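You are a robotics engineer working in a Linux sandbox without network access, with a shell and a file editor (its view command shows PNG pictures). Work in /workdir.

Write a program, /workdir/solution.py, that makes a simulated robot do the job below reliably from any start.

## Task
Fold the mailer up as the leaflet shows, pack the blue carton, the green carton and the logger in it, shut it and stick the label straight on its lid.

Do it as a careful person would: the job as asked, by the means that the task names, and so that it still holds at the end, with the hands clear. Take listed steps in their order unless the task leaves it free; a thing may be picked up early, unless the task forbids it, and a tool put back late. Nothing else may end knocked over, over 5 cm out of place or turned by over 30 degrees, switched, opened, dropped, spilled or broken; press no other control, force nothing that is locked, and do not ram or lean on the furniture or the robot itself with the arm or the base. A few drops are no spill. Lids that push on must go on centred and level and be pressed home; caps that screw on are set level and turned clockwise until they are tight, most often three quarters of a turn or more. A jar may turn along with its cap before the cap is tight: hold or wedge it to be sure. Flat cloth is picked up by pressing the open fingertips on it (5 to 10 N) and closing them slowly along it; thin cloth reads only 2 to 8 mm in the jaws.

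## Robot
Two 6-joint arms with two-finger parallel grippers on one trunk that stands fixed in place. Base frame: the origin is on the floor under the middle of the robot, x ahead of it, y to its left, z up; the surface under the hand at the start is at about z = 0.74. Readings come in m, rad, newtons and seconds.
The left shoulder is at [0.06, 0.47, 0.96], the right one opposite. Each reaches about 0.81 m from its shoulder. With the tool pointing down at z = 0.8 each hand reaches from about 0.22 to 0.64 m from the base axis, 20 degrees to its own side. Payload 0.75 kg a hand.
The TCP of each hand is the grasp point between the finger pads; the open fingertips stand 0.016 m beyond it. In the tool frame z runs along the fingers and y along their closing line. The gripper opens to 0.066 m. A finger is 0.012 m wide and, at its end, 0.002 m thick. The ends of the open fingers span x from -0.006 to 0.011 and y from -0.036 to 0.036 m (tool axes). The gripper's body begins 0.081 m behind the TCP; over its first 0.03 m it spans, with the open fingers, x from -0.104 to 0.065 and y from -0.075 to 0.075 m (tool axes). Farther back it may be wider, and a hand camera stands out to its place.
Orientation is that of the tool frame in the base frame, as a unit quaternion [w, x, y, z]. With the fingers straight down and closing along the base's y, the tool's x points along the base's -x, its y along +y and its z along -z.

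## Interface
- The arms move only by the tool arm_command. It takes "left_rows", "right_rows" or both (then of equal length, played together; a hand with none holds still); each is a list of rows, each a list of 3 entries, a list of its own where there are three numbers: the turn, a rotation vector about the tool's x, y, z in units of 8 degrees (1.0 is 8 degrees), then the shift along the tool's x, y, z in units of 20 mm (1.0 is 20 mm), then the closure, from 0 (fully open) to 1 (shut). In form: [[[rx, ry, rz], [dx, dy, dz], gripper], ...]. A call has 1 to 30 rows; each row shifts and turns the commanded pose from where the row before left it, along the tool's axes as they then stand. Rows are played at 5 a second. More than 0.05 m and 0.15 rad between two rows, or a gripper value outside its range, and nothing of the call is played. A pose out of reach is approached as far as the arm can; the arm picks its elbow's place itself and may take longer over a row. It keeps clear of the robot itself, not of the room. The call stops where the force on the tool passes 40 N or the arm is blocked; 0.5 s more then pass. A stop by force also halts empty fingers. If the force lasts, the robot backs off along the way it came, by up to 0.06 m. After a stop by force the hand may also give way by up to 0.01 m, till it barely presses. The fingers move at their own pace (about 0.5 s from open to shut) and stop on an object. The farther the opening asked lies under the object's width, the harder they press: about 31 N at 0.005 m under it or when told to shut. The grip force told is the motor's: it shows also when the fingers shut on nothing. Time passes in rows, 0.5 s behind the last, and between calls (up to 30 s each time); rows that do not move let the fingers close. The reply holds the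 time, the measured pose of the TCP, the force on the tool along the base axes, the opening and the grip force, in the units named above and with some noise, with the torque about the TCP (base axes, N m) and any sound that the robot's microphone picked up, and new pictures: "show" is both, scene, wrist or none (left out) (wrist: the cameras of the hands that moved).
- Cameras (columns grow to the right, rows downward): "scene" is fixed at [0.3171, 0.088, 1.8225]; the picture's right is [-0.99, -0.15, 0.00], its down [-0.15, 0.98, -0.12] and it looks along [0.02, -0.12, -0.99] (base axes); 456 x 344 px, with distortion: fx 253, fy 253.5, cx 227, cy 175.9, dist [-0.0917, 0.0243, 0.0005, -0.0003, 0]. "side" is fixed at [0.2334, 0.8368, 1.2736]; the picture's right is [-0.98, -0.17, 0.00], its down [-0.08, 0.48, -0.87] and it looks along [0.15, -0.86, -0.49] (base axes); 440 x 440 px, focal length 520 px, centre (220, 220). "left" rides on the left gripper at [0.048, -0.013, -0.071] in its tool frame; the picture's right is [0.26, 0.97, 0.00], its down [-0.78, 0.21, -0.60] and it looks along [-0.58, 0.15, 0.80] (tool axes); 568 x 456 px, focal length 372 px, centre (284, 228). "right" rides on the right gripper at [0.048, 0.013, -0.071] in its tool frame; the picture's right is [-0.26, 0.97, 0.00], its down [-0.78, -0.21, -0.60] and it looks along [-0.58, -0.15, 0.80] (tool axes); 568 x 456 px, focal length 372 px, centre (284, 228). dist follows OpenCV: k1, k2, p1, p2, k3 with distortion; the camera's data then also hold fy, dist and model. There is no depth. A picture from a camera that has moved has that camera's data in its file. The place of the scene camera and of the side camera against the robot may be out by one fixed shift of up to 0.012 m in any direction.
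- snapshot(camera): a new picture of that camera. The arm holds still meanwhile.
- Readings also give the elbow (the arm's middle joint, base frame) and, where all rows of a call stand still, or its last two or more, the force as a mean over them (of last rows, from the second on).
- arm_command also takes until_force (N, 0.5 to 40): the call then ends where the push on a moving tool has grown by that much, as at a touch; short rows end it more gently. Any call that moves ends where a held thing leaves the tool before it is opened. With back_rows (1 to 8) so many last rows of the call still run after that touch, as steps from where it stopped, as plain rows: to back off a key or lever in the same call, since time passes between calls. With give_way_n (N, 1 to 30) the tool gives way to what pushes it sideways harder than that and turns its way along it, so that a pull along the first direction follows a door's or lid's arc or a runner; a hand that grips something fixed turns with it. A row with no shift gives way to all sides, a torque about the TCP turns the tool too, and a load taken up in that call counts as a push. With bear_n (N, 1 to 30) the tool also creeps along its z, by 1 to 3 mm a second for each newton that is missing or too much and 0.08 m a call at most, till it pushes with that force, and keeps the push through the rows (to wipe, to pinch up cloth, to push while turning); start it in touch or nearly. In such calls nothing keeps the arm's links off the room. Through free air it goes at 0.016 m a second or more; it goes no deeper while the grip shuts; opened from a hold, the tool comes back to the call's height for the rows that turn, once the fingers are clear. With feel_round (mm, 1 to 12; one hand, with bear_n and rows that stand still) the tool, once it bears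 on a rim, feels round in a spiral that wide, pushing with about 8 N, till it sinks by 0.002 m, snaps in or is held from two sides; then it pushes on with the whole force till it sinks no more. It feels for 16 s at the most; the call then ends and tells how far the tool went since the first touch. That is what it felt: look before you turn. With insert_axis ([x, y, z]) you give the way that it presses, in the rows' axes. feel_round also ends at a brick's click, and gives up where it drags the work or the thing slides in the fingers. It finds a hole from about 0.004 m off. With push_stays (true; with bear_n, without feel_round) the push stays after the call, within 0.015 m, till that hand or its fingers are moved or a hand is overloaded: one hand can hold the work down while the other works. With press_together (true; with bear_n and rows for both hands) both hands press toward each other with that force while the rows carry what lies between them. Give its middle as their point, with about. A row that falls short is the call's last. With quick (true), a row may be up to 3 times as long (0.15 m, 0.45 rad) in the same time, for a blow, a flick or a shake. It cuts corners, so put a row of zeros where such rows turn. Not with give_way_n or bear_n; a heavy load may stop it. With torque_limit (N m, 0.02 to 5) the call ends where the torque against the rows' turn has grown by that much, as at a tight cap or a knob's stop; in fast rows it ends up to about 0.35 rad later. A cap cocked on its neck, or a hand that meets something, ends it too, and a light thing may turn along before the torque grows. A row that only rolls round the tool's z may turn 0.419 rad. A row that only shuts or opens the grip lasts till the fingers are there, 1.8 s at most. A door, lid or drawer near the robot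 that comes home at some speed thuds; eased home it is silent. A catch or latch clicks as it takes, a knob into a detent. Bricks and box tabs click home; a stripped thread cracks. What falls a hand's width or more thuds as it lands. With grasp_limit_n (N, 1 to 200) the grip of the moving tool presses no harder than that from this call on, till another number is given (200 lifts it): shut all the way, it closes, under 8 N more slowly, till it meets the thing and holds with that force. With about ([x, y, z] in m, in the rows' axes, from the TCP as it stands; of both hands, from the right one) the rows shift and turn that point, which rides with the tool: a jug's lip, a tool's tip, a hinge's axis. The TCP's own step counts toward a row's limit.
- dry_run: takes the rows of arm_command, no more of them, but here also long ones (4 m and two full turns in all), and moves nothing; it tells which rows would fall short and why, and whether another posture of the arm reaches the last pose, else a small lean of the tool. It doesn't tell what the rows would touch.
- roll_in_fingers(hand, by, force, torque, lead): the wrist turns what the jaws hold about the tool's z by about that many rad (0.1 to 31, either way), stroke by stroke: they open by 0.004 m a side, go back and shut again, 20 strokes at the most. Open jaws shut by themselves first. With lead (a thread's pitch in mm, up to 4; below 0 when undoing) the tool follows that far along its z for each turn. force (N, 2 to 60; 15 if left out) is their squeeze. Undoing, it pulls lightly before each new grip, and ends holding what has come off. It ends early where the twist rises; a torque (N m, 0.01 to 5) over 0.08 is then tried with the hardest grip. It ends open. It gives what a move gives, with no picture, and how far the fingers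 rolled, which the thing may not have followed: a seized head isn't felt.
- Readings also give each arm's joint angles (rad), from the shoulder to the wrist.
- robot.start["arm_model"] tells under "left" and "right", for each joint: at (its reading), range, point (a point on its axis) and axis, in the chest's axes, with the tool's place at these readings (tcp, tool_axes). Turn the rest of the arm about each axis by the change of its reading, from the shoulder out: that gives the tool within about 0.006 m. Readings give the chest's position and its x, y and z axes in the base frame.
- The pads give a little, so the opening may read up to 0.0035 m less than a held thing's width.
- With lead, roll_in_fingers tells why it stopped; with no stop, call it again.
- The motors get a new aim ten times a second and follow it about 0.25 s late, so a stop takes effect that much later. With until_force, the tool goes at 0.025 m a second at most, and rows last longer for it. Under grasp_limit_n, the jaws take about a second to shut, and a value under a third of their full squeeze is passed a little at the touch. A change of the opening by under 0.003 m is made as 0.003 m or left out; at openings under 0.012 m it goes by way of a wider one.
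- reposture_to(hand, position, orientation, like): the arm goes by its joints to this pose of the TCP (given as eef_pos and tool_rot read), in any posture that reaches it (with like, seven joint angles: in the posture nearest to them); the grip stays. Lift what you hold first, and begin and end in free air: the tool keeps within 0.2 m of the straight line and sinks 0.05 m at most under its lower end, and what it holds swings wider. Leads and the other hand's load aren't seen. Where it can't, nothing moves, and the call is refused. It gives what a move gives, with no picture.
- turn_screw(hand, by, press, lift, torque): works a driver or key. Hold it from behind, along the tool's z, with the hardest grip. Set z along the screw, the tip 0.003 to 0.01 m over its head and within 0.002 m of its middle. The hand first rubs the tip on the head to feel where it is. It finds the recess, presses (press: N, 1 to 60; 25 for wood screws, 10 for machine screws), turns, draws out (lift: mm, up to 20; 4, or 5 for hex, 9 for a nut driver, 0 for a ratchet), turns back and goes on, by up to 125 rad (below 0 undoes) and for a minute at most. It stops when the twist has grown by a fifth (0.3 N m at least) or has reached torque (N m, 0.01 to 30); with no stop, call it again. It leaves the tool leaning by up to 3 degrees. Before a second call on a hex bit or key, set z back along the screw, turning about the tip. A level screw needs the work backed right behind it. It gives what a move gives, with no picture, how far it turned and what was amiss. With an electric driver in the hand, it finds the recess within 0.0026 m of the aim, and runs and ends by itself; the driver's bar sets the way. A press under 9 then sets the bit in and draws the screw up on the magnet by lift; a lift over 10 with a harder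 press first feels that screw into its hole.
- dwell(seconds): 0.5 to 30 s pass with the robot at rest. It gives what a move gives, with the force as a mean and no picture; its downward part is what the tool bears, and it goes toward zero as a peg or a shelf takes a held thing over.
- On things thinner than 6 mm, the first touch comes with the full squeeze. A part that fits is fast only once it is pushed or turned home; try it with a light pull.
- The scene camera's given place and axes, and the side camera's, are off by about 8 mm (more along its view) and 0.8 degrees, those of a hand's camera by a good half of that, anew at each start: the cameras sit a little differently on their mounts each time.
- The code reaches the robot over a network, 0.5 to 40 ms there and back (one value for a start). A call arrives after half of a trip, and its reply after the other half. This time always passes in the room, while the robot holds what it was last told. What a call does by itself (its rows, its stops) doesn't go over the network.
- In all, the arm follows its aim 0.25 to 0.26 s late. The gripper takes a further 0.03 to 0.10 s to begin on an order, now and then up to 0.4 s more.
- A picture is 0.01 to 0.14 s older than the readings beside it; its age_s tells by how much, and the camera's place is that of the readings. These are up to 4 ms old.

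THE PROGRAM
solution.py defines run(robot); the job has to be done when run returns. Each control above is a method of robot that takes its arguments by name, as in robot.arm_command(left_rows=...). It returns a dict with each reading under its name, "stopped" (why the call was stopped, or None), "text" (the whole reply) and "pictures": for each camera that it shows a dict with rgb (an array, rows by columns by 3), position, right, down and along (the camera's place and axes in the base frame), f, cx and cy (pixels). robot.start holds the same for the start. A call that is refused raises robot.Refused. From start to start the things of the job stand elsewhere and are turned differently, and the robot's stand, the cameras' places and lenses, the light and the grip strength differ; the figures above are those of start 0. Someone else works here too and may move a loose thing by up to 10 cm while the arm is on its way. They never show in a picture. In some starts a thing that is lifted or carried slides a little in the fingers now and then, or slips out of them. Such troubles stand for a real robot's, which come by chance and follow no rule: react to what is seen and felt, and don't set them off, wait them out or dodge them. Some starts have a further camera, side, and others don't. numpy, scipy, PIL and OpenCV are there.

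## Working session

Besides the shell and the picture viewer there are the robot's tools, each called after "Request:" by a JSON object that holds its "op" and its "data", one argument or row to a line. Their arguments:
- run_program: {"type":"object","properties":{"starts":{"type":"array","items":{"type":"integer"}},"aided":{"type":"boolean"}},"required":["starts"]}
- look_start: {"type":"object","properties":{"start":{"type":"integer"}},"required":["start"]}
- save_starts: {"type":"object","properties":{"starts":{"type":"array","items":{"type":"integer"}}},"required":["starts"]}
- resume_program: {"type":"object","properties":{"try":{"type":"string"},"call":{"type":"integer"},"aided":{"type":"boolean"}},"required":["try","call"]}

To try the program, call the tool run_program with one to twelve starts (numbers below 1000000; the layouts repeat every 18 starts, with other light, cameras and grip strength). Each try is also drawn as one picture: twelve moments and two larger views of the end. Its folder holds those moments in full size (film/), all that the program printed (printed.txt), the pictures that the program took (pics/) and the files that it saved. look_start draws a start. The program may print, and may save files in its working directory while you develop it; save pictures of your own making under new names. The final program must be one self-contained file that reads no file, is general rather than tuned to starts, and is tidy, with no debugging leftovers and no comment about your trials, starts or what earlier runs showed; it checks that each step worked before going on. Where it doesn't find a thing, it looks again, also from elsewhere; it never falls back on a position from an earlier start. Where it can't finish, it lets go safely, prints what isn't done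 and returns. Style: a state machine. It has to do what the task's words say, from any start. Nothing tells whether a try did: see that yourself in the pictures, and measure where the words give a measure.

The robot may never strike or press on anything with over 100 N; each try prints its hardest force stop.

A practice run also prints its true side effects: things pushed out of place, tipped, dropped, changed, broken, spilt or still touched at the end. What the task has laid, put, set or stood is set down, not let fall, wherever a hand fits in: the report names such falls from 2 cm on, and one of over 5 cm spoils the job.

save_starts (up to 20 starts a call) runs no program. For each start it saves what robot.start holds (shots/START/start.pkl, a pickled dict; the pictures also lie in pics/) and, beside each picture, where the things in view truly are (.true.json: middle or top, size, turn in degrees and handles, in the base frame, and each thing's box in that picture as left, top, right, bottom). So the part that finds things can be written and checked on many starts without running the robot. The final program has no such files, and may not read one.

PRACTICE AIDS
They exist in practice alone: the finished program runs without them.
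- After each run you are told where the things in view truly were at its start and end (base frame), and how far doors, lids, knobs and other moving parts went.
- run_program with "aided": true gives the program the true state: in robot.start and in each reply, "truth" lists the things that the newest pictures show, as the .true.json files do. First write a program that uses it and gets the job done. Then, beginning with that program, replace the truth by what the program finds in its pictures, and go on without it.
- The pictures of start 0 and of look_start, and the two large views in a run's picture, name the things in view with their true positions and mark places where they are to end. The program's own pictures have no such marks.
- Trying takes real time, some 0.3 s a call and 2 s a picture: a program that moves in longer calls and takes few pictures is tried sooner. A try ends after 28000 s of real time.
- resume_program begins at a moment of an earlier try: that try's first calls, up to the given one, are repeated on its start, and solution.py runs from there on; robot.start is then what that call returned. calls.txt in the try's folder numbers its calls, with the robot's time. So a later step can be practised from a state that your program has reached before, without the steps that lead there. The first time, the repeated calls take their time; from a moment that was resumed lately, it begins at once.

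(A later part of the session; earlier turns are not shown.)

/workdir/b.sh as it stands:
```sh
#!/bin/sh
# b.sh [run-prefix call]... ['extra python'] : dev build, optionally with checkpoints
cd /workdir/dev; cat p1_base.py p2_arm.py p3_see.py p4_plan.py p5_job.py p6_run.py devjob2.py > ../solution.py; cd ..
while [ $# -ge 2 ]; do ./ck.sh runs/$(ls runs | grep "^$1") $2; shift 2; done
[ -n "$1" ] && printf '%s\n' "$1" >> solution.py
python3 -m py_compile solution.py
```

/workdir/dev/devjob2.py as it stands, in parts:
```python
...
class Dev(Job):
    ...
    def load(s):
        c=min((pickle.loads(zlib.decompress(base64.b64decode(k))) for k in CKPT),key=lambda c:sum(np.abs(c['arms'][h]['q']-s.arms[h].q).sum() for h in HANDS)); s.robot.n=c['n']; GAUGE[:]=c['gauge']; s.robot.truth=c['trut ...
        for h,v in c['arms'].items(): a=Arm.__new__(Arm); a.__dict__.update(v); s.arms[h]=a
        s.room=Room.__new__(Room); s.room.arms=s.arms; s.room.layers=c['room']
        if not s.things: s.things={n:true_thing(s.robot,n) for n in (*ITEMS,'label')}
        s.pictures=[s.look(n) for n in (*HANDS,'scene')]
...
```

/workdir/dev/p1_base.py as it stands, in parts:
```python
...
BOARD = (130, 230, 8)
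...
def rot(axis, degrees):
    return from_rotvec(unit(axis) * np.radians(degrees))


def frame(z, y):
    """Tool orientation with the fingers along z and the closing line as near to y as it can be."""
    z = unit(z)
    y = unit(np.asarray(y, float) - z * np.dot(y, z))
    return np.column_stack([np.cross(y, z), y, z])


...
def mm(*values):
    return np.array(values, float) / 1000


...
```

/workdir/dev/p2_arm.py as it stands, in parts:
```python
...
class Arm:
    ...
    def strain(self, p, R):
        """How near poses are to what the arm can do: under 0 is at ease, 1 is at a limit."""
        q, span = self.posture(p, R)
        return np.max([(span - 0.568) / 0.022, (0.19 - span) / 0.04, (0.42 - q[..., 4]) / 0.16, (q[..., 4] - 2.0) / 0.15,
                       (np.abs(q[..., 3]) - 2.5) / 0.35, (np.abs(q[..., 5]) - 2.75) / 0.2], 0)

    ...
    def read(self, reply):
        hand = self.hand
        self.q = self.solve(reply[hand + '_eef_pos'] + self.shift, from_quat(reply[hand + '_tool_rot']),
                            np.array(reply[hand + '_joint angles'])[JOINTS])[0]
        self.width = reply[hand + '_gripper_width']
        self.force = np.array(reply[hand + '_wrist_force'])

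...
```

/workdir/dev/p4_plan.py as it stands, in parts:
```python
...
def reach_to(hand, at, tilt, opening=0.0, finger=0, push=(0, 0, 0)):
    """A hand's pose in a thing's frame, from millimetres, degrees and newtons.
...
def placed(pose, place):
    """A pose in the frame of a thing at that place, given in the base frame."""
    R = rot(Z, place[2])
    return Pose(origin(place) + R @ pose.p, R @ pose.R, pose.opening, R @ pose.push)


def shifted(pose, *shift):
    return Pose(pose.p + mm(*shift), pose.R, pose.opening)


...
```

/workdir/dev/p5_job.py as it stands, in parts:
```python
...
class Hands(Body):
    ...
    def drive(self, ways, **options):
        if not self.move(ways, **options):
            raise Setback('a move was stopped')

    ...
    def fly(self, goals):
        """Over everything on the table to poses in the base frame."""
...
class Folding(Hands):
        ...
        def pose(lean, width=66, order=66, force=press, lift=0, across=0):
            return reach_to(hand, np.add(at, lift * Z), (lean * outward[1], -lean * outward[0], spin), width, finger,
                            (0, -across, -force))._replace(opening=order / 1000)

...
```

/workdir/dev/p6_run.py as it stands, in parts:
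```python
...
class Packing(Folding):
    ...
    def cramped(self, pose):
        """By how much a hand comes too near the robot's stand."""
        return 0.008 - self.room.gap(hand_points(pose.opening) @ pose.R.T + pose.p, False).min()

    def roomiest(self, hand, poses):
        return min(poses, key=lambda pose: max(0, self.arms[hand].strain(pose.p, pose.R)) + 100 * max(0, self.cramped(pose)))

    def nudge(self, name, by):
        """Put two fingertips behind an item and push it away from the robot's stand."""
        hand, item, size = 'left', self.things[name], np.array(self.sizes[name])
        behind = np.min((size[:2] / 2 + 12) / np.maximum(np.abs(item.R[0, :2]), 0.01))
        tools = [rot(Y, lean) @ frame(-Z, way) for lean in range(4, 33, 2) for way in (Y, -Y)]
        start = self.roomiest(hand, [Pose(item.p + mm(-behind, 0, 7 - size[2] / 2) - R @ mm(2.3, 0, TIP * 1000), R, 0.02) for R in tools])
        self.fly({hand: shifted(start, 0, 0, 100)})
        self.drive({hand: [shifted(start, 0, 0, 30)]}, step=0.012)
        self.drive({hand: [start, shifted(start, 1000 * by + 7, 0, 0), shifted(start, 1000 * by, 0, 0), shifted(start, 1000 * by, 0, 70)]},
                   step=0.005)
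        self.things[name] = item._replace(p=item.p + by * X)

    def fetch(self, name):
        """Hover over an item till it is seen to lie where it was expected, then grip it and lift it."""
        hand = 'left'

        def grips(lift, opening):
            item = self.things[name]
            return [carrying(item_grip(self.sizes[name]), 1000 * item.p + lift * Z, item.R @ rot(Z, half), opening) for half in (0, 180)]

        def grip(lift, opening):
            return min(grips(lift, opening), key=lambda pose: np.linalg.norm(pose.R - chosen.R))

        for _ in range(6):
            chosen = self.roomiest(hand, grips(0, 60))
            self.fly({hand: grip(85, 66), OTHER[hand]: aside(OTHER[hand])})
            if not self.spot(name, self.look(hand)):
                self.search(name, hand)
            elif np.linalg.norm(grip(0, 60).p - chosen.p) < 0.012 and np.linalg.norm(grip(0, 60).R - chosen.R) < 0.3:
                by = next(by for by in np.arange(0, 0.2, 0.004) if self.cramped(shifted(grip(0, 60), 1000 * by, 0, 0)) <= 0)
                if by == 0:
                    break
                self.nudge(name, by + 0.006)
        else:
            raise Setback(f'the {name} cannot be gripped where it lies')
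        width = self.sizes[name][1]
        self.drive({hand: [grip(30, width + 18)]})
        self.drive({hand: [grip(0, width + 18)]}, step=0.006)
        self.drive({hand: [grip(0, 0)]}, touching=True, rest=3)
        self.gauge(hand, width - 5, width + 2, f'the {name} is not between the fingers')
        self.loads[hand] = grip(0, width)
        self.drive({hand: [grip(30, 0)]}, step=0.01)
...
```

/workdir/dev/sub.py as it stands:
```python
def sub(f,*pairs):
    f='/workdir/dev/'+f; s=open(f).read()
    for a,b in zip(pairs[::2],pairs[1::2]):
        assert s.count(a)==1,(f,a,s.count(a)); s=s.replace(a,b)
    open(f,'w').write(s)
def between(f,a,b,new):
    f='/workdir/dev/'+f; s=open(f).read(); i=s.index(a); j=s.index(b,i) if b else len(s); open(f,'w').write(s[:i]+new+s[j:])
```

```bash
cd /workdir/dev; python3 - <<'E'
exec(open('sub.py').read())
between('p6_run.py','    def roomiest(','    def fetch(','''    def nudge(self, name, by):
        """Put two fingertips behind an item and push it so many millimetres away from the robot's stand."""
        hand, item, size = 'left', self.things[name], np.array(self.sizes[name])
        behind = np.min((size[:2] / 2 + 12) / np.maximum(np.abs(item.R[0, :2]), 0.01))
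        start = placed(reach_to(hand, (-behind, 0, BOARD[2] + 7), (0, -22, 0), 20), (*item.p[:2], 0))
        self.fly({hand: shifted(start, 30, 0, 100)})
        self.drive({hand: [shifted(start, 20, 0, 60), shifted(start, 0, 0, 26), start,
                           shifted(start, by + 7, 0, 0), shifted(start, by, 0, 0), shifted(start, by, 0, 70)]}, step=0.005)
        self.things[name] = item._replace(p=item.p + mm(by, 0, 0))

''')
sub('p6_run.py','''            chosen = self.roomiest(hand, grips(0, 60))
''','''            chosen = min(grips(0, 60), key=lambda pose: max(0, self.arms[hand].strain(pose.p, pose.R)) + 20 * max(0, self.cramped(pose)))
''','''                by = next(by for by in np.arange(0, 0.2, 0.004) if self.cramped(shifted(grip(0, 60), 1000 * by, 0, 0)) <= 0)
                if by == 0:
                    break
                self.nudge(name, by + 0.006)
''','''                lack = next((by for by in range(0, 80, 4) if self.cramped(shifted(grip(0, 60), by, 0, 0)) <= 0), 80)
                if lack == 0:
                    break
                self.nudge(name, lack + 6)
''')
E
cd ..; python3 - <<'E'
exec(open('/workdir/dev/vz.py').read())
print(reach_to('left',(0,0,0),(0,-22,0),20).R.round(2), (rot(Y,22)@frame(-Z,Y)).round(2))
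E
cat dev/mock3.py; ./b.sh; time python3 dev/mock3.py 5 2>&1 | tail -5
```

```text
[[-0.9  0.  -0.4]
 [ 0.   1.   0. ]
 [ 0.4  0.  -0.9]] [[-0.9  0.  -0.4]
 [ 0.   1.   0. ]
 [ 0.4  0.  -0.9]]
"""kinematic dry run of the whole job over the saved starts"""
import runpy,pickle,sys,copy,numpy as np,io,contextlib,os,json,glob,time
os.chdir('/tmp'); G=runpy.run_path('/workdir/solution.py'); g=G['run'].__globals__; globals().update({k:v for k,v in g.items() if not k.startswith('__')})
class Refused(Exception): pass
class Mock:
    Refused=Refused
    def __init__(s,n):
        s.start=pickle.load(open(f'/workdir/shots/{n}/start.pkl','rb')); s.calls=0; s.rows=0; s.worst={}
        s.start['truth']=[t for f in glob.glob(f'/workdir/shots/{n}/pics/*.true.json') for t in json.load(open(f))['things']]
    def bind(s,b):
        s.b=b; s.arms=copy.deepcopy(b.arms); s.cmd={h:a.chain(a.command)[:2] for h,a in s.arms.items()}; s.w={h:a.width for h,a in s.arms.items()}
    def reply(s):
        r=dict(stopped=None,text='',pictures=s.start['pictures'])
        for h,a in s.arms.items():
            p,R=a.chain(a.q)[:2]; x,y,z,w=Rotation.from_matrix(R).as_quat()
            r.update({h+'_eef_pos':p,h+'_tool_rot':[w,x,y,z],h+'_joint angles':np.insert(a.q,2,0),h+'_gripper_width':s.w[h],h+'_wrist_force':np.zeros(3),h+'_moment':np.zeros(3),h+'_gripper_force':0})
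        return r
    def arm_command(s,**k):
        s.calls+=1; n=len(k.get('left_rows') or k.get('right_rows'))
        for i in range(n):
            for h,a in s.arms.items():
                if not k.get(h+'_rows'): continue
                r,d,c=k[h+'_rows'][i]; r=np.radians(8)*np.array(r); d=0.02*np.array(d)
                if np.linalg.norm(d)>0.05 or np.linalg.norm(r)>0.15: raise Refused(f'row {i} {h} {np.linalg.norm(d)} {np.linalg.norm(r)}')
                p,R=s.cmd[h]; s.cmd[h]=(p+R@d,R@from_rotvec(r)); q,miss=a.solve(*s.cmd[h],a.q); a.q=q-a.softness(q)[0]; s.w[h]=0.066*(1-c)
                if miss>0.001: s.worst[s.b.state,h,'miss']=round(miss,3)
                if abs(q[4])<0.22 or abs(q[3])>2.9 or abs(q[5])>2.95 or q[4]>2.15: s.worst[s.b.state,h]=np.round(q,2)
            P={h:hand_points(s.w[h])@a.chain(a.q)[1].T+a.chain(a.q)[0] for h,a in s.arms.items()}
            d=np.linalg.norm(P['left'][:,None]-P['right'],axis=2).min()
            if d<0.02: s.worst[s.b.state,'hands']=min(round(d,3),s.worst.get((s.b.state,'hands'),1))
            if s.b.room:
                for h in P:
                    d=s.b.room.gap(P[h],not s.b.state.startswith(('pack','stick'))).min()
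                    if d<0.006: s.worst[s.b.state,h,'room']=min(round(d,3),s.worst.get((s.b.state,h,'room'),1))
        s.rows+=n; return s.reply()
    def dwell(s,**k): s.calls+=1; return s.reply()
    def snapshot(s,**k): s.calls+=1; return s.reply()
AFTER={'pry the H side flap':{'H top':8,'H inner':8},'pry the front wall':{'front':20},'raise the front wall':{'front':77},'pry the tuck flap':{'tuck':13},'raise the back wall':{'back':77},
 'fold the H back ear in':{'H back ear':80},'fold the H front ear in':{'H front ear':80},'raise the H side wall':{'H outer':40,'H top':15,'H inner':15},
 'roll the H inner wall in':{'H outer':90,'H top':82,'H inner':97,'front':88,'back':88,'H back ear':90,'H front ear':90},'fold the H wing in':{'H wing':82},'bend the tuck flap':{'tuck':53,'lid':-11},'shut the lid':{'lid':91,'tuck':88,'left wing':89,'right wing':89}}
AFTER={k.replace('H',h):{a.replace('H',h):b for a,b in v.items()} for k,v in AFTER.items() for h in HANDS}
class M(Job):
    state='survey'
    def look(s,name): return {}
    def confirm(s,hands): return True
    def inspect(s,outcomes=({},)):
        distance,tilt=0.36,(11,5,65)
        targets = {hand: reach_to(hand, (20, 70 if s.angles[hand + ' outer'] < 60 else 25, 20), (0, 0, 0)) for hand in HANDS}
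        s.fly({hand: s.aim_camera(hand, placed(targets[hand], s.place).p, distance, tilt) for hand in HANDS})
    def end_walls(s,hand): s.fly({hand: s.aim_camera(hand, origin(s.place) + mm(0, 0, 20), 0.36, (11, 5, 65))}); return UPRIGHT
    def gauge(s,hand,low,high,t): return (low+high)/2
    def spot(s,name,picture): s.things.setdefault(name,true_thing(s.robot,name)); return True
    def sight_held(s,hand,name,held,*a): return held
    def slide(s,goal): print(' s:'+s.state.replace('the ','')[:14],np.round(goal*[100,100,1]).astype(int),end=''); Job.slide(s,goal)
    def drag(s,goal): print(' d:'+s.state.replace('the ','')[:16],np.round(goal*[100,100,1]).astype(int),end=''); Job.drag(s,goal)
    def nudge(s,name,by): print(' nudge',name,round(by,3),end=''); Job.nudge(s,name,by)
for n in map(int,sys.argv[1:]):
    m=Mock(n); j=M(Spy(m)); m.bind(j); T=j.robot.truth; j.place=true_place(j.robot); print('start',n,j.place*[1000,1000,1],end=''); t0=time.time(); j.label_at=np.array(LABEL_AT)
    if any(k not in T for k in (*ITEMS,'label')): print('  truth incomplete'); continue
    cells=table_cells(); taken=cells[...,0]>0.68; th=true_thing(j.robot,'green carton')
    taken|=(np.abs(((cells-th.p)@th.R)[...,:2])<(0.065,0.115)).all(-1)
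    j.fly({h:aside(h) for h in HANDS})
    for name in (*ITEMS,'label'): j.search(name,'right' if name=='label' else 'left')
    j.room=Room(j.arms,taken,j.things['label']); j.grip=j.label_grip(); print(' grip',j.grip,end=''); j.inspect()
    for st in j.states()[1:]:
        j.state=st.name
        try:
            act=j.bring(st.acts,st.later); c=j.room.cost(j.rehearse(act),j.place)[0]
            if c>0.7: print(' COST',st.name,round(c,2),end='')
            act(); j.angles.update(AFTER.get(st.name,{})); j.inspect()
        except (Setback,Refused) as e: print(' !!',st.name,e,end=''); j.holder=None; j.rehearsed=None; j.angles.update(AFTER.get(st.name,{}))
    j.finish()
    print('\n  ',m.calls,'calls',m.rows,'rows','%.0f s'%(time.time()-t0)); [print('   near limit',k,v) for k,v in m.worst.items()]
start 5 [283.  15.   0.] grip (60, -25) s:pry left side  [33 -2  0] s:pry front wall [39 -2  0] s:raise front wa [ 39  -2 -20] d:pry tuck flap [ 33 -10 -20] d:raise back wall [ 32  -8 -10] d:fold left back e [ 35  -6 -10] d:fold right back  [43  0  0] d:raise right side [43  1 10] d:raise left side  [46 -4  0] d:roll left inner  [ 46  -2 -10] d:roll right inner [46  5 10] d:pack blue carton [44  4  0] nudge logger 54 d:fold left wing i [41  6  0] d:fold right wing  [35 -1  0] d:shut lid [41  5 30]
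   431 calls 4099 rows 34 s
   near limit ('pack the logger', 'left', 'room') 0.003
   near limit ('shut the lid', 'hands') 0.014
   near limit ('stick the label on', 'hands') 0.016
real	0m34.095s
user	0m29.905s
sys	0m1.626s
```

```bash
cd /workdir; grep -l "pack the logger" runs/*/out.txt | wc -l; grep -H -E "slipped|thud|has moved|not seen to sit|nowhere" runs/*/out.txt | cut -c1-140 | head -20; python3 - <<'E'
import pickle,glob,numpy as np
for f in sorted(glob.glob('/workdir/runs/0[79][46]_*/log.pkl')):
    L=pickle.load(open(f,'rb')); first={}; out=[]
    for e in L:
        for n,t in e['truth'].items():
            if n.startswith('mailer') : continue
            if n in first and np.linalg.norm(np.array(t['centre'])-first[n])>0.008 and not (e['state'] or '').startswith(('pack','stick','smooth')) and t['centre'][2]>0.74 and n not in [o[0] for o in out] and L.index(e)<len(L) and not any((x['state'] or '').startswith('pack') for x in L[:L.index(e)]): out.append((n,e['n'],e['state'],np.round(np.array(t['centre'])-first[n],3)))
            first.setdefault(n,np.array(t['centre']))
    if out: print(f.split('/')[-2],out)
E
cat dev/summ.py
```

```text
26
runs/074_start56/out.txt:stick the label on: the label is not seen to sit in the fingers
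runs/074_start56/out.txt:stick the label on: the label is not seen to sit in the fingers
runs/074_start60/out.txt:stick the label on: the label is not seen to sit in the fingers
runs/074_start62/out.txt:stick the label on: the label is not seen to sit in the fingers
runs/074_start62/out.txt:could not stick the label on: the label is nowhere to be seen
runs/096_start70/out.txt:   > 400 heard: thud
runs/096_start83/out.txt:   > 487 heard: thud
runs/096_start83/out.txt:pack the logger: the logger has slipped out of the fingers
"""summ.py run : retries, setbacks and stops of each start"""
import sys,glob,re,pickle
for d in sorted(glob.glob(f'/workdir/runs/{sys.argv[1]}_*'),key=lambda d:int(d.split('start')[1])):
    L=open(d+'/out.txt').read().split('\n'); out=[]
    try: log=pickle.load(open(d+'/log.pkl','rb'))
    except Exception: log=[]
    tries={}
    for e in log: tries[e['state']]=max(tries.get(e['state'],0),e['attempt']+1)
    out+=[f'{k.replace("the ","")} x{v}' for k,v in tries.items() if v>1]
    st=''
    for l in L:
        m=re.match(r'\d+ (.*)',l)
        if m: st=m[1].replace('the ','')
        if 'DOUBT' in l: out.append('doubt@'+st)
        if 'AGAIN' in l: out.append('again@'+st)
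        if 'NOT SEEN' in l and 'unseen@'+st not in out: out.append('unseen@'+st)
        if 'SIDE' in l: out.append('side@'+st)
        if l.startswith('   >') and 'click' not in l: out.append(l[5:45].replace('stopped in ','').replace(' hand): the force on','')+'@'+st)
        elif re.match(r'[a-z].*: ',l): out.append(l.replace('the ','')[:70])
    print(d.split('start')[1],'|',' | '.join(out))
```

```bash
cd /workdir; cp dev/p5_job.py dev/p5_v6.py; cp dev/p6_run.py dev/p6_v6.py; ./b.sh 'TAIL=1'
```

```text
(no output)
```

Request:
{"op": "run_program", "data": {
  "starts": [84,85,86,87,88,89,90,91,92,93,94,95],
  "aided": true
}}

```text
start 84: the program ran to its end; ended at 1128 s after 613 calls; force stops 0; side effects: none; picture: runs/099_start84/film.png
truly, at the start (base frame, m): mailer middle [0.333, 0.111, 0.741], turned -89.0 degrees; blue carton middle [0.468, 0.421, 0.763], turned -97.0 degrees; mailer inside top [0.337, 0.111, 0.743], turned -89.0 degrees; green carton middle [0.394, 0.43, 0.758], turned -97.0 degrees; logger middle [0.322, 0.439, 0.757], turned -97.0 degrees; label middle [0.388, -0.255, 0.815], turned -101.0 degrees; mailer right front ear middle [0.255, -0.006, 0.741], turned to -0.0 degrees (shut 90.0, open 0.0); mailer front wall middle [0.252, 0.11, 0.741], turned to -0.0 degrees (shut 90.0, open 0.0); mailer right outer wall middle [0.335, -0.012, 0.741], turned to -0.0 degrees (shut 90.0, open 0.0); mailer right wall top middle [0.336, -0.043, 0.741], turned to 0.0 degrees (shut 90.0, open 0.0); mailer right inner wall middle [0.336, -0.073, 0.741], turned to 0.0 degrees (shut 90.0, open 0.0); mailer right back ear middle [0.415, -0.003, 0.741], turned to 0.0 degrees (shut 90.0, open 0.0); mailer back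 wall middle [0.415, 0.113, 0.741], turned to -0.0 degrees (shut 90.0, open 0.0); mailer left front ear middle [0.251, 0.226, 0.741], turned to -0.0 degrees (shut 90.0, open 0.0); mailer left outer wall middle [0.331, 0.235, 0.741], turned to -0.0 degrees (shut 90.0, open 0.0); mailer right lid wing middle [0.497, 0.01, 0.741], turned to 0.0 degrees (shut 90.0, open 0.0)
truly, at the end (base frame, m): mailer middle [0.399, 0.071, 0.741], turned -71.0 degrees; blue carton middle [0.383, 0.122, 0.758], turned -161.0 degrees; mailer inside top [0.403, 0.073, 0.743], turned -71.0 degrees; green carton middle [0.417, 0.021, 0.753], turned -161.0 degrees; logger middle [0.401, 0.068, 0.752], turned -160.0 degrees; label middle [0.407, 0.052, 0.796], turned -71.0 degrees; mailer left wall top middle [0.369, 0.159, 0.797], turned to 80.2 degrees (shut 90.0, open 0.0); mailer left front ear middle [0.34, 0.149, 0.768], turned to 89.5 degrees (shut 90.0, open 0.0); mailer left outer wall middle [0.367, 0.162, 0.769], turned to 89.6 degrees (shut 90.0, open 0.0); mailer left lid wing middle [0.372, 0.152, 0.774], turned to 88.9 degrees (shut 90.0, open 0.0); mailer left inner wall middle [0.37, 0.155, 0.771], turned to 99.0 degrees (shut 90.0, open 0.0); mailer left back ear middle [0.397, 0.169, 0.767], turned to 89.5 degrees (shut 90.0, open 0.0); mailer front wall middle [0.348, 0.053, 0.769], turned to 89.3 degrees (shut 90.0, open 0.0); mailer tuck flap middle [0.351, 0.054, 0.768], turned to 88.0 degrees (shut 90.0, open 0.0); label feeder middle [0.425, -0.263, 0.777], turned -101.0 degrees; mailer lid middle [0.4, 0.071, 0.794], turned to 91.5 degrees (shut 90.0, open 0.0)
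truly, parts that move: mailer right front ear turns from 90 (shut) to 0 (open) degrees: -0 at the start, -0 to 137.8 on the way, 89.5 at the end; mailer front wall turns from 90 (shut) to 0 (open) degrees: -0 at the start, -0 to 130.3 on the way, 89.3 at the end; mailer right outer wall turns from 90 (shut) to 0 (open) degrees: -0 at the start, -0.2 to 90.5 on the way, 89.6 at the end; mailer right wall top turns from 90 (shut) to 0 (open) degrees: 0 at the start, 0 to 98.2 on the way, 79.7 at the end; mailer right inner wall turns from 90 (shut) to 0 (open) degrees: 0 at the start, 0 to 108.6 on the way, 99.4 at the end; mailer right back ear turns from 90 (shut) to 0 (open) degrees: 0 at the start, -0.9 to 133.9 on the way, 89.5 at the end; mailer back wall turns from 90 (shut) to 0 (open) degrees: -0 at the start, -0.1 to 91.2 on the way, 91.1 at the end; mailer left front ear turns from 90 (shut) to 0 (open) degrees: -0 at the start, -0 to 139.8 on the way, 89.5 at the end
undone [] calls 613 real 1892 s

start 85: the program ran to its end; ended at 1124 s after 612 calls; force stops 0; side effects: none; picture: runs/099_start85/film.png
truly, at the start (base frame, m): mailer middle [0.385, 0.016, 0.741], turned -56.0 degrees; blue carton middle [0.476, 0.333, 0.763], turned -105.0 degrees; mailer inside top [0.388, 0.018, 0.743], turned -56.0 degrees; green carton middle [0.404, 0.353, 0.758], turned -105.0 degrees; logger middle [0.334, 0.372, 0.757], turned -105.0 degrees; label middle [0.353, -0.304, 0.815], turned -97.0 degrees; sample board middle [0.404, 0.353, 0.744], turned -105.0 degrees; mailer front wall middle [0.317, -0.029, 0.741], turned to 0.0 degrees (shut 90.0, open 0.0); mailer right front ear middle [0.383, -0.125, 0.741], turned to -0.0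 degrees (shut 90.0, open 0.0); mailer right outer wall middle [0.453, -0.087, 0.741], turned to -0.0 degrees (shut 90.0, open 0.0); mailer right wall top middle [0.471, -0.112, 0.741], turned to 0.0 degrees (shut 90.0, open 0.0); mailer right inner wall middle [0.487, -0.137, 0.741], turned to 0.0 degrees (shut 90.0, open 0.0); mailer left lid wing middle [0.461, 0.193, 0.741], turned to 0.0 degrees (shut 90.0, open 0.0); mailer left front ear middle [0.254, 0.068, 0.741], turned to -0.0 degrees (shut 90.0, open 0.0); mailer right back ear middle [0.516, -0.036, 0.741], turned to 0.0 degrees (shut 90.0, open 0.0); mailer back wall middle [0.453, 0.062, 0.741], turned to -0.0 degrees (shut 90.0, open 0.0)
truly, at the end (base frame, m): mailer middle [0.401, 0.069, 0.741], turned -70.0 degrees; blue carton middle [0.385, 0.122, 0.758], turned -161.0 degrees; mailer inside top [0.405, 0.07, 0.743], turned -70.0 degrees; green carton middle [0.417, 0.021, 0.753], turned -161.0 degrees; logger middle [0.403, 0.068, 0.752], turned -161.0 degrees; label middle [0.41, 0.05, 0.796], turned -71.0 degrees; mailer left wall top middle [0.37, 0.156, 0.797], turned to 80.4 degrees (shut 90.0, open 0.0); mailer left front ear middle [0.341, 0.146, 0.768], turned to 89.5 degrees (shut 90.0, open 0.0); mailer left outer wall middle [0.369, 0.159, 0.769], turned to 89.6 degrees (shut 90.0, open 0.0); mailer left lid wing middle [0.373, 0.149, 0.774], turned to 88.9 degrees (shut 90.0, open 0.0); mailer left inner wall middle [0.371, 0.152, 0.771], turned to 98.7 degrees (shut 90.0, open 0.0); label feeder middle [0.391, -0.309, 0.777], turned -97.0 degrees; mailer left back ear middle [0.398, 0.166, 0.767], turned to 89.5 degrees (shut 90.0, open 0.0); mailer front wall middle [0.35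, 0.051, 0.769], turned to 89.3 degrees (shut 90.0, open 0.0); mailer tuck flap middle [0.353, 0.052, 0.768], turned to 88.0 degrees (shut 90.0, open 0.0); mailer lid middle [0.402, 0.069, 0.794], turned to 91.5 degrees (shut 90.0, open 0.0)
truly, parts that move: mailer front wall turns from 90 (shut) to 0 (open) degrees: 0 at the start, 0 to 132.5 on the way, 89.3 at the end; mailer right front ear turns from 90 (shut) to 0 (open) degrees: -0 at the start, -0 to 139 on the way, 89.5 at the end; mailer right outer wall turns from 90 (shut) to 0 (open) degrees: -0 at the start, -0.2 to 90.5 on the way, 89.6 at the end; mailer right wall top turns from 90 (shut) to 0 (open) degrees: 0 at the start, 0 to 98.5 on the way, 81.1 at the end; mailer right inner wall turns from 90 (shut) to 0 (open) degrees: 0 at the start, -0.1 to 112.4 on the way, 98 at the end; mailer left lid wing turns from 90 (shut) to 0 (open) degrees: 0 at the start, 0 to 144.6 on the way, 88.9 at the end; mailer left front ear turns from 90 (shut) to 0 (open) degrees: -0 at the start, -0.1 to 139.2 on the way, 89.5 at the end; mailer right back ear turns from 90 (shut) to 0 (open) degrees: 0 at the start, -1.4 to 136.8 on the way, 89.5 at the end
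undone [] calls 612 real 1759 s

start 86: the program ran to its end; ended at 1169 s after 635 calls; force stops 0; side effects: none; picture: runs/099_start86/film.png
truly, at the start (base frame, m): mailer middle [0.339, 0.022, 0.741], turned -69.0 degrees; blue carton middle [0.332, 0.457, 0.763], turned 11.0 degrees; mailer inside top [0.342, 0.024, 0.743], turned -69.0 degrees; green carton middle [0.346, 0.384, 0.758], turned 11.0 degrees; logger middle [0.36, 0.313, 0.757], turned 11.0 degrees; label middle [0.392, -0.294, 0.815], turned -119.0 degrees; mailer back wall middle [0.415, 0.051, 0.741], turned to -0.0 degrees (shut 90.0, open 0.0); mailer front wall middle [0.263, -0.007, 0.741], turned to 0.0 degrees (shut 90.0, open 0.0); mailer right outer wall middle [0.382, -0.093, 0.741], turned to -0.0 degrees (shut 90.0, open 0.0); mailer right back ear middle [0.455, -0.058, 0.741], turned to 0.0 degrees (shut 90.0, open 0.0); mailer right front ear middle [0.305, -0.115, 0.741], turned to -0.0 degrees (shut 90.0, open 0.0); mailer right wall top middle [0.393, -0.122, 0.741], turned to 0.0 degrees (shut 90.0, open 0.0); mailer left outer wall middle [0.295, 0.138, 0.741], turned to -0.0 degrees (shut 90.0, open 0.0); mailer left back ear middle [0.373, 0.159, 0.741], turned to 0.0 degrees (shut 90.0, open 0.0); mailer lid middle [0.49, 0.079, 0.741], turned to -0.0 degrees (shut 90.0, open 0.0); mailer left front ear middle [0.223, 0.102, 0.741], turned to -0.0 degrees (shut 90.0, open 0.0)
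truly, at the end (base frame, m): mailer middle [0.4, 0.07, 0.741], turned -71.0 degrees; blue carton middle [0.385, 0.126, 0.758], turned -163.0 degrees; mailer inside top [0.404, 0.072, 0.743], turned -71.0 degrees; green carton middle [0.417, 0.023, 0.753], turned -161.0 degrees; logger middle [0.401, 0.07, 0.752], turned -161.0 degrees; label middle [0.405, 0.053, 0.797], turned -72.0 degrees; mailer left wall top middle [0.37, 0.158, 0.797], turned to 80.5 degrees (shut 90.0, open 0.0); mailer left front ear middle [0.341, 0.148, 0.768], turned to 89.5 degrees (shut 90.0, open 0.0); mailer left outer wall middle [0.369, 0.161, 0.769], turned to 89.6 degrees (shut 90.0, open 0.0); mailer left lid wing middle [0.373, 0.151, 0.774], turned to 88.9 degrees (shut 90.0, open 0.0); mailer left inner wall middle [0.371, 0.154, 0.771], turned to 98.7 degrees (shut 90.0, open 0.0); mailer left back ear middle [0.398, 0.168, 0.767], turned to 89.5 degrees (shut 90.0, open 0.0); mailer front wall middle [0.348, 0.053, 0.769], turned to 89.4 degrees (shut 90.0, open 0.0); sample board middle [0.346, 0.384, 0.744], turned 11.0 degrees; mailer tuck flap middle [0.351, 0.054, 0.768], turned to 88.0 degrees (shut 90.0, open 0.0); mailer lid middle [0.4, 0.07, 0.794], turned to 91.5 degrees (shut 90.0, open 0.0)
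truly, parts that move: mailer back wall turns from 90 (shut) to 0 (open) degrees: -0 at the start, -0 to 91.1 on the way, 91 at the end; mailer front wall turns from 90 (shut) to 0 (open) degrees: 0 at the start, 0 to 130.8 on the way, 89.4 at the end; mailer right outer wall turns from 90 (shut) to 0 (open) degrees: -0 at the start, -0.2 to 90.5 on the way, 89.6 at the end; mailer right back ear turns from 90 (shut) to 0 (open) degrees: 0 at the start, -1.1 to 133.9 on the way, 89.5 at the end; mailer right front ear turns from 90 (shut) to 0 (open) degrees: -0 at the start, -0 to 140.4 on the way, 89.5 at the end; mailer right wall top turns from 90 (shut) to 0 (open) degrees: 0 at the start, 0 to 98.5 on the way, 79.8 at the end; mailer left outer wall turns from 90 (shut) to 0 (open) degrees: -0 at the start, -1.5 to 90.5 on the way, 89.6 at the end; mailer left back ear turns from 90 (shut) to 0 (open) degrees: 0 at the start, -0.9 to 132.1 on the way, 89.5 at the end
undone [] calls 635 real 1962 s

start 87: the program ran to its end; ended at 1168 s after 660 calls; force stops 0; side effects: none; picture: runs/099_start87/film.png
truly, at the start (base frame, m): mailer middle [0.28, -0.017, 0.741], turned -74.0 degrees; blue carton middle [0.365, 0.426, 0.763], turned -43.0 degrees; mailer inside top [0.284, -0.016, 0.743], turned -74.0 degrees; green carton middle [0.314, 0.371, 0.758], turned -43.0 degrees; logger middle [0.265, 0.319, 0.757], turned -43.0 degrees; label middle [0.3, -0.357, 0.815], turned -89.0 degrees; mailer back wall middle [0.359, 0.005, 0.741], turned to -0.0 degrees (shut 90.0, open 0.0); mailer front wall middle [0.202, -0.039, 0.741], turned to 0.0 degrees (shut 90.0, open 0.0); mailer left outer wall middle [0.247, 0.102, 0.741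], turned to -0.0 degrees (shut 90.0, open 0.0); mailer right outer wall middle [0.314, -0.136, 0.741], turned to -0.0 degrees (shut 90.0, open 0.0); mailer left back ear middle [0.326, 0.116, 0.741], turned to 0.0 degrees (shut 90.0, open 0.0); mailer left front ear middle [0.171, 0.073, 0.741], turned to -0.0 degrees (shut 90.0, open 0.0); mailer right back ear middle [0.389, -0.107, 0.741], turned to 0.0 degrees (shut 90.0, open 0.0); mailer right front ear middle [0.235, -0.15, 0.741], turned to -0.0 degrees (shut 90.0, open 0.0); mailer left wall top middle [0.238, 0.132, 0.741], turned to 0.0 degrees (shut 90.0, open 0.0); mailer lid middle [0.436, 0.027, 0.741], turned to -0.0 degrees (shut 90.0, open 0.0)
truly, at the end (base frame, m): mailer middle [0.4, 0.073, 0.741], turned -71.0 degrees; blue carton middle [0.383, 0.125, 0.758], turned -161.0 degrees; mailer inside top [0.404, 0.074, 0.743], turned -71.0 degrees; green carton middle [0.417, 0.025, 0.753], turned -161.0 degrees; logger middle [0.402, 0.072, 0.752], turned -161.0 degrees; label middle [0.409, 0.054, 0.796], turned -71.0 degrees; mailer left wall top middle [0.37, 0.16, 0.797], turned to 80.3 degrees (shut 90.0, open 0.0); mailer left front ear middle [0.341, 0.15, 0.768], turned to 89.5 degrees (shut 90.0, open 0.0); label feeder middle [0.338, -0.356, 0.777], turned -89.0 degrees; mailer left outer wall middle [0.369, 0.164, 0.769], turned to 89.6 degrees (shut 90.0, open 0.0); mailer left lid wing middle [0.373, 0.153, 0.774], turned to 88.9 degrees (shut 90.0, open 0.0); mailer left inner wall middle [0.371, 0.157, 0.771], turned to 98.9 degrees (shut 90.0, open 0.0); sample board middle [0.314, 0.371, 0.744], turned -43.0 degrees; mailer left back ear middle [0.398, 0.17, 0.767], turned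 to 89.5 degrees (shut 90.0, open 0.0); mailer front wall middle [0.349, 0.055, 0.769], turned to 89.3 degrees (shut 90.0, open 0.0); mailer tuck flap middle [0.352, 0.056, 0.768], turned to 88.1 degrees (shut 90.0, open 0.0)
truly, parts that move: mailer back wall turns from 90 (shut) to 0 (open) degrees: -0 at the start, -0.1 to 91.3 on the way, 91.1 at the end; mailer front wall turns from 90 (shut) to 0 (open) degrees: 0 at the start, 0 to 133.1 on the way, 89.3 at the end; mailer left outer wall turns from 90 (shut) to 0 (open) degrees: -0 at the start, -1.6 to 90.5 on the way, 89.6 at the end; mailer right outer wall turns from 90 (shut) to 0 (open) degrees: -0 at the start, -0.2 to 90.5 on the way, 89.6 at the end; mailer left back ear turns from 90 (shut) to 0 (open) degrees: 0 at the start, -1 to 131.9 on the way, 89.5 at the end; mailer left front ear turns from 90 (shut) to 0 (open) degrees: -0 at the start, -0 to 138.1 on the way, 89.5 at the end; mailer right back ear turns from 90 (shut) to 0 (open) degrees: 0 at the start, -1 to 136.6 on the way, 89.5 at the end; mailer right front ear turns from 90 (shut) to 0 (open) degrees: -0 at the start, -0 to 139.1 on the way, 89.5 at the end
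undone [] calls 660 real 1870 s

start 88: the program ran to its end; ended at 1214 s after 659 calls; force stops 0; side effects: none; picture: runs/099_start88/film.png
truly, at the start (base frame, m): mailer middle [0.319, -0.008, 0.741], turned -102.0 degrees; blue carton middle [0.329, 0.358, 0.763], turned 71.0 degrees; mailer inside top [0.323, -0.009, 0.743], turned -102.0 degrees; green carton middle [0.4, 0.334, 0.758], turned 71.0 degrees; logger middle [0.468, 0.311, 0.757], turned 71.0 degrees; label middle [0.363, -0.378, 0.815], turned -87.0 degrees; sample board middle [0.4, 0.334, 0.744], turned 71.0 degrees; mailer left inner wall middle [0.358, 0.172, 0.741], turned to 0.0 degrees (shut 90.0, open 0.0); mailer front wall middle [0.24, 0.009, 0.741], turned to 0.0 degrees (shut 90.0, open 0.0); mailer left wall top middle [0.352, 0.142, 0.741], turned to 0.0 degrees (shut 90.0, open 0.0); mailer right outer wall middle [0.293, -0.129, 0.741], turned to -0.0 degrees (shut 90.0, open 0.0); mailer right front ear middle [0.216, -0.105, 0.741], turned to -0.0 degrees (shut 90.0, open 0.0); mailer back wall middle [0.399, -0.026, 0.741], turned to -0.0 degrees (shut 90.0, open 0.0); mailer right wall top middle [0.286, -0.159, 0.741], turned to 0.0 degrees (shut 90.0, open 0.0); mailer right back ear middle [0.373, -0.139, 0.741], turned to 0.0 degrees (shut 90.0, open 0.0); mailer left outer wall middle [0.345, 0.112, 0.741], turned to -0.0 degrees (shut 90.0, open 0.0)
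truly, at the end (base frame, m): mailer middle [0.4, 0.072, 0.741], turned -70.0 degrees; blue carton middle [0.383, 0.125, 0.758], turned 19.0 degrees; mailer inside top [0.404, 0.073, 0.743], turned -70.0 degrees; green carton middle [0.418, 0.024, 0.753], turned 20.0 degrees; logger middle [0.402, 0.071, 0.752], turned 20.0 degrees; label middle [0.409, 0.055, 0.796], turned -72.0 degrees; mailer left wall top middle [0.369, 0.159, 0.797], turned to 80.2 degrees (shut 90.0, open 0.0); mailer left front ear middle [0.34, 0.149, 0.768], turned to 89.5 degrees (shut 90.0, open 0.0); mailer left outer wall middle [0.368, 0.162, 0.769], turned to 89.6 degrees (shut 90.0, open 0.0); mailer left lid wing middle [0.372, 0.152, 0.774], turned to 88.9 degrees (shut 90.0, open 0.0); mailer left inner wall middle [0.37, 0.156, 0.771], turned to 99.0 degrees (shut 90.0, open 0.0); mailer left back ear middle [0.397, 0.169, 0.767], turned to 89.5 degrees (shut 90.0, open 0.0); mailer front wall middle [0.349, 0.054, 0.769], turned to 89.3 degrees (shut 90.0, open 0.0); mailer tuck flap middle [0.352, 0.055, 0.768], turned to 88.1 degrees (shut 90.0, open 0.0); mailer lid middle [0.4, 0.072, 0.794], turned to 91.4 degrees (shut 90.0, open 0.0); label feeder middle [0.401, -0.376, 0.777], turned -87.0 degrees
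truly, parts that move: mailer left inner wall turns from 90 (shut) to 0 (open) degrees: 0 at the start, -0.2 to 109.2 on the way, 99 at the end; mailer front wall turns from 90 (shut) to 0 (open) degrees: 0 at the start, 0 to 134.6 on the way, 89.3 at the end; mailer left wall top turns from 90 (shut) to 0 (open) degrees: 0 at the start, -5 to 98.1 on the way, 80.2 at the end; mailer right outer wall turns from 90 (shut) to 0 (open) degrees: -0 at the start, -0.2 to 90.5 on the way, 89.5 at the end; mailer right front ear turns from 90 (shut) to 0 (open) degrees: -0 at the start, -0.8 to 139.1 on the way, 89.5 at the end; mailer back wall turns from 90 (shut) to 0 (open) degrees: -0 at the start, -0.1 to 91.3 on the way, 91.1 at the end; mailer right wall top turns from 90 (shut) to 0 (open) degrees: 0 at the start, 0 to 98.6 on the way, 90.4 at the end; mailer right back ear turns from 90 (shut) to 0 (open) degrees: 0 at the start, -1.2 to 134.2 on the way, 89.5 at the end
undone [] calls 659 real 1929 s

start 89: the program ran to its end; ended at 1280 s after 704 calls; force stops 3, the hardest at 40 N; side effects: none; picture: runs/099_start89/film.png
truly, at the start (base frame, m): mailer middle [0.34, 0.048, 0.741], turned -90.0 degrees; blue carton middle [0.439, 0.474, 0.763], turned -26.0 degrees; mailer inside top [0.344, 0.048, 0.743], turned -90.0 degrees; green carton middle [0.406, 0.407, 0.758], turned -26.0 degrees; logger middle [0.374, 0.342, 0.757], turned -26.0 degrees; label middle [0.359, -0.316, 0.815], turned -83.0 degrees; mailer right front ear middle [0.26, -0.068, 0.741], turned to -0.0 degrees (shut 90.0, open 0.0); mailer front wall middle [0.258, 0.048, 0.741], turned to -0.0 degrees (shut 90.0, open 0.0); mailer right outer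 wall middle [0.34, -0.075, 0.741], turned to -0.0 degrees (shut 90.0, open 0.0); mailer right wall top middle [0.34, -0.106, 0.741], turned to 0.0 degrees (shut 90.0, open 0.0); sample board middle [0.406, 0.407, 0.744], turned -26.0 degrees; mailer right inner wall middle [0.34, -0.136, 0.741], turned to 0.0 degrees (shut 90.0, open 0.0); mailer right back ear middle [0.42, -0.067, 0.741], turned to 0.0 degrees (shut 90.0, open 0.0); mailer back wall middle [0.421, 0.049, 0.741], turned to -0.0 degrees (shut 90.0, open 0.0); mailer left front ear middle [0.259, 0.164, 0.741], turned to -0.0 degrees (shut 90.0, open 0.0); mailer left outer wall middle [0.339, 0.172, 0.741], turned to -0.0 degrees (shut 90.0, open 0.0)
truly, at the end (base frame, m): mailer middle [0.391, 0.077, 0.741], turned -67.0 degrees; blue carton middle [0.369, 0.13, 0.758], turned -157.0 degrees; mailer inside top [0.395, 0.078, 0.743], turned -67.0 degrees; green carton middle [0.409, 0.026, 0.753], turned -157.0 degrees; logger middle [0.392, 0.075, 0.752], turned -158.0 degrees; label middle [0.402, 0.058, 0.797], turned -67.0 degrees; mailer left wall top middle [0.356, 0.162, 0.797], turned to 80.7 degrees (shut 90.0, open 0.0); mailer left front ear middle [0.327, 0.151, 0.768], turned to 89.5 degrees (shut 90.0, open 0.0); mailer left outer wall middle [0.354, 0.165, 0.769], turned to 89.6 degrees (shut 90.0, open 0.0); mailer left lid wing middle [0.359, 0.155, 0.774], turned to 88.9 degrees (shut 90.0, open 0.0); mailer left inner wall middle [0.357, 0.159, 0.771], turned to 98.5 degrees (shut 90.0, open 0.0); mailer left back ear middle [0.383, 0.174, 0.767], turned to 89.5 degrees (shut 90.0, open 0.0); label feeder middle [0.396, -0.311, 0.777], turned -83.0 degrees; mailer front wall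 middle [0.341, 0.056, 0.769], turned to 89.3 degrees (shut 90.0, open 0.0); mailer tuck flap middle [0.344, 0.057, 0.768], turned to 88.0 degrees (shut 90.0, open 0.0); mailer lid middle [0.392, 0.077, 0.794], turned to 91.5 degrees (shut 90.0, open 0.0)
truly, parts that move: mailer right front ear turns from 90 (shut) to 0 (open) degrees: -0 at the start, -1 to 139.2 on the way, 89.5 at the end; mailer front wall turns from 90 (shut) to 0 (open) degrees: -0 at the start, -0 to 134.8 on the way, 89.3 at the end; mailer right outer wall turns from 90 (shut) to 0 (open) degrees: -0 at the start, -0.2 to 90.5 on the way, 89.6 at the end; mailer right wall top turns from 90 (shut) to 0 (open) degrees: 0 at the start, 0 to 98.7 on the way, 80.6 at the end; mailer right inner wall turns from 90 (shut) to 0 (open) degrees: 0 at the start, 0 to 110.8 on the way, 98.6 at the end; mailer right back ear turns from 90 (shut) to 0 (open) degrees: 0 at the start, -1.3 to 134.2 on the way, 89.5 at the end; mailer back wall turns from 90 (shut) to 0 (open) degrees: -0 at the start, -0.1 to 91.1 on the way, 91 at the end; mailer left front ear turns from 90 (shut) to 0 (open) degrees: -0 at the start, -1 to 141.4 on the way, 89.5 at the end
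undone [] calls 704 real 1993 s

start 90: the program ran to its end; ended at 1157 s after 624 calls; force stops 0; side effects: none; picture: runs/099_start90/film.png
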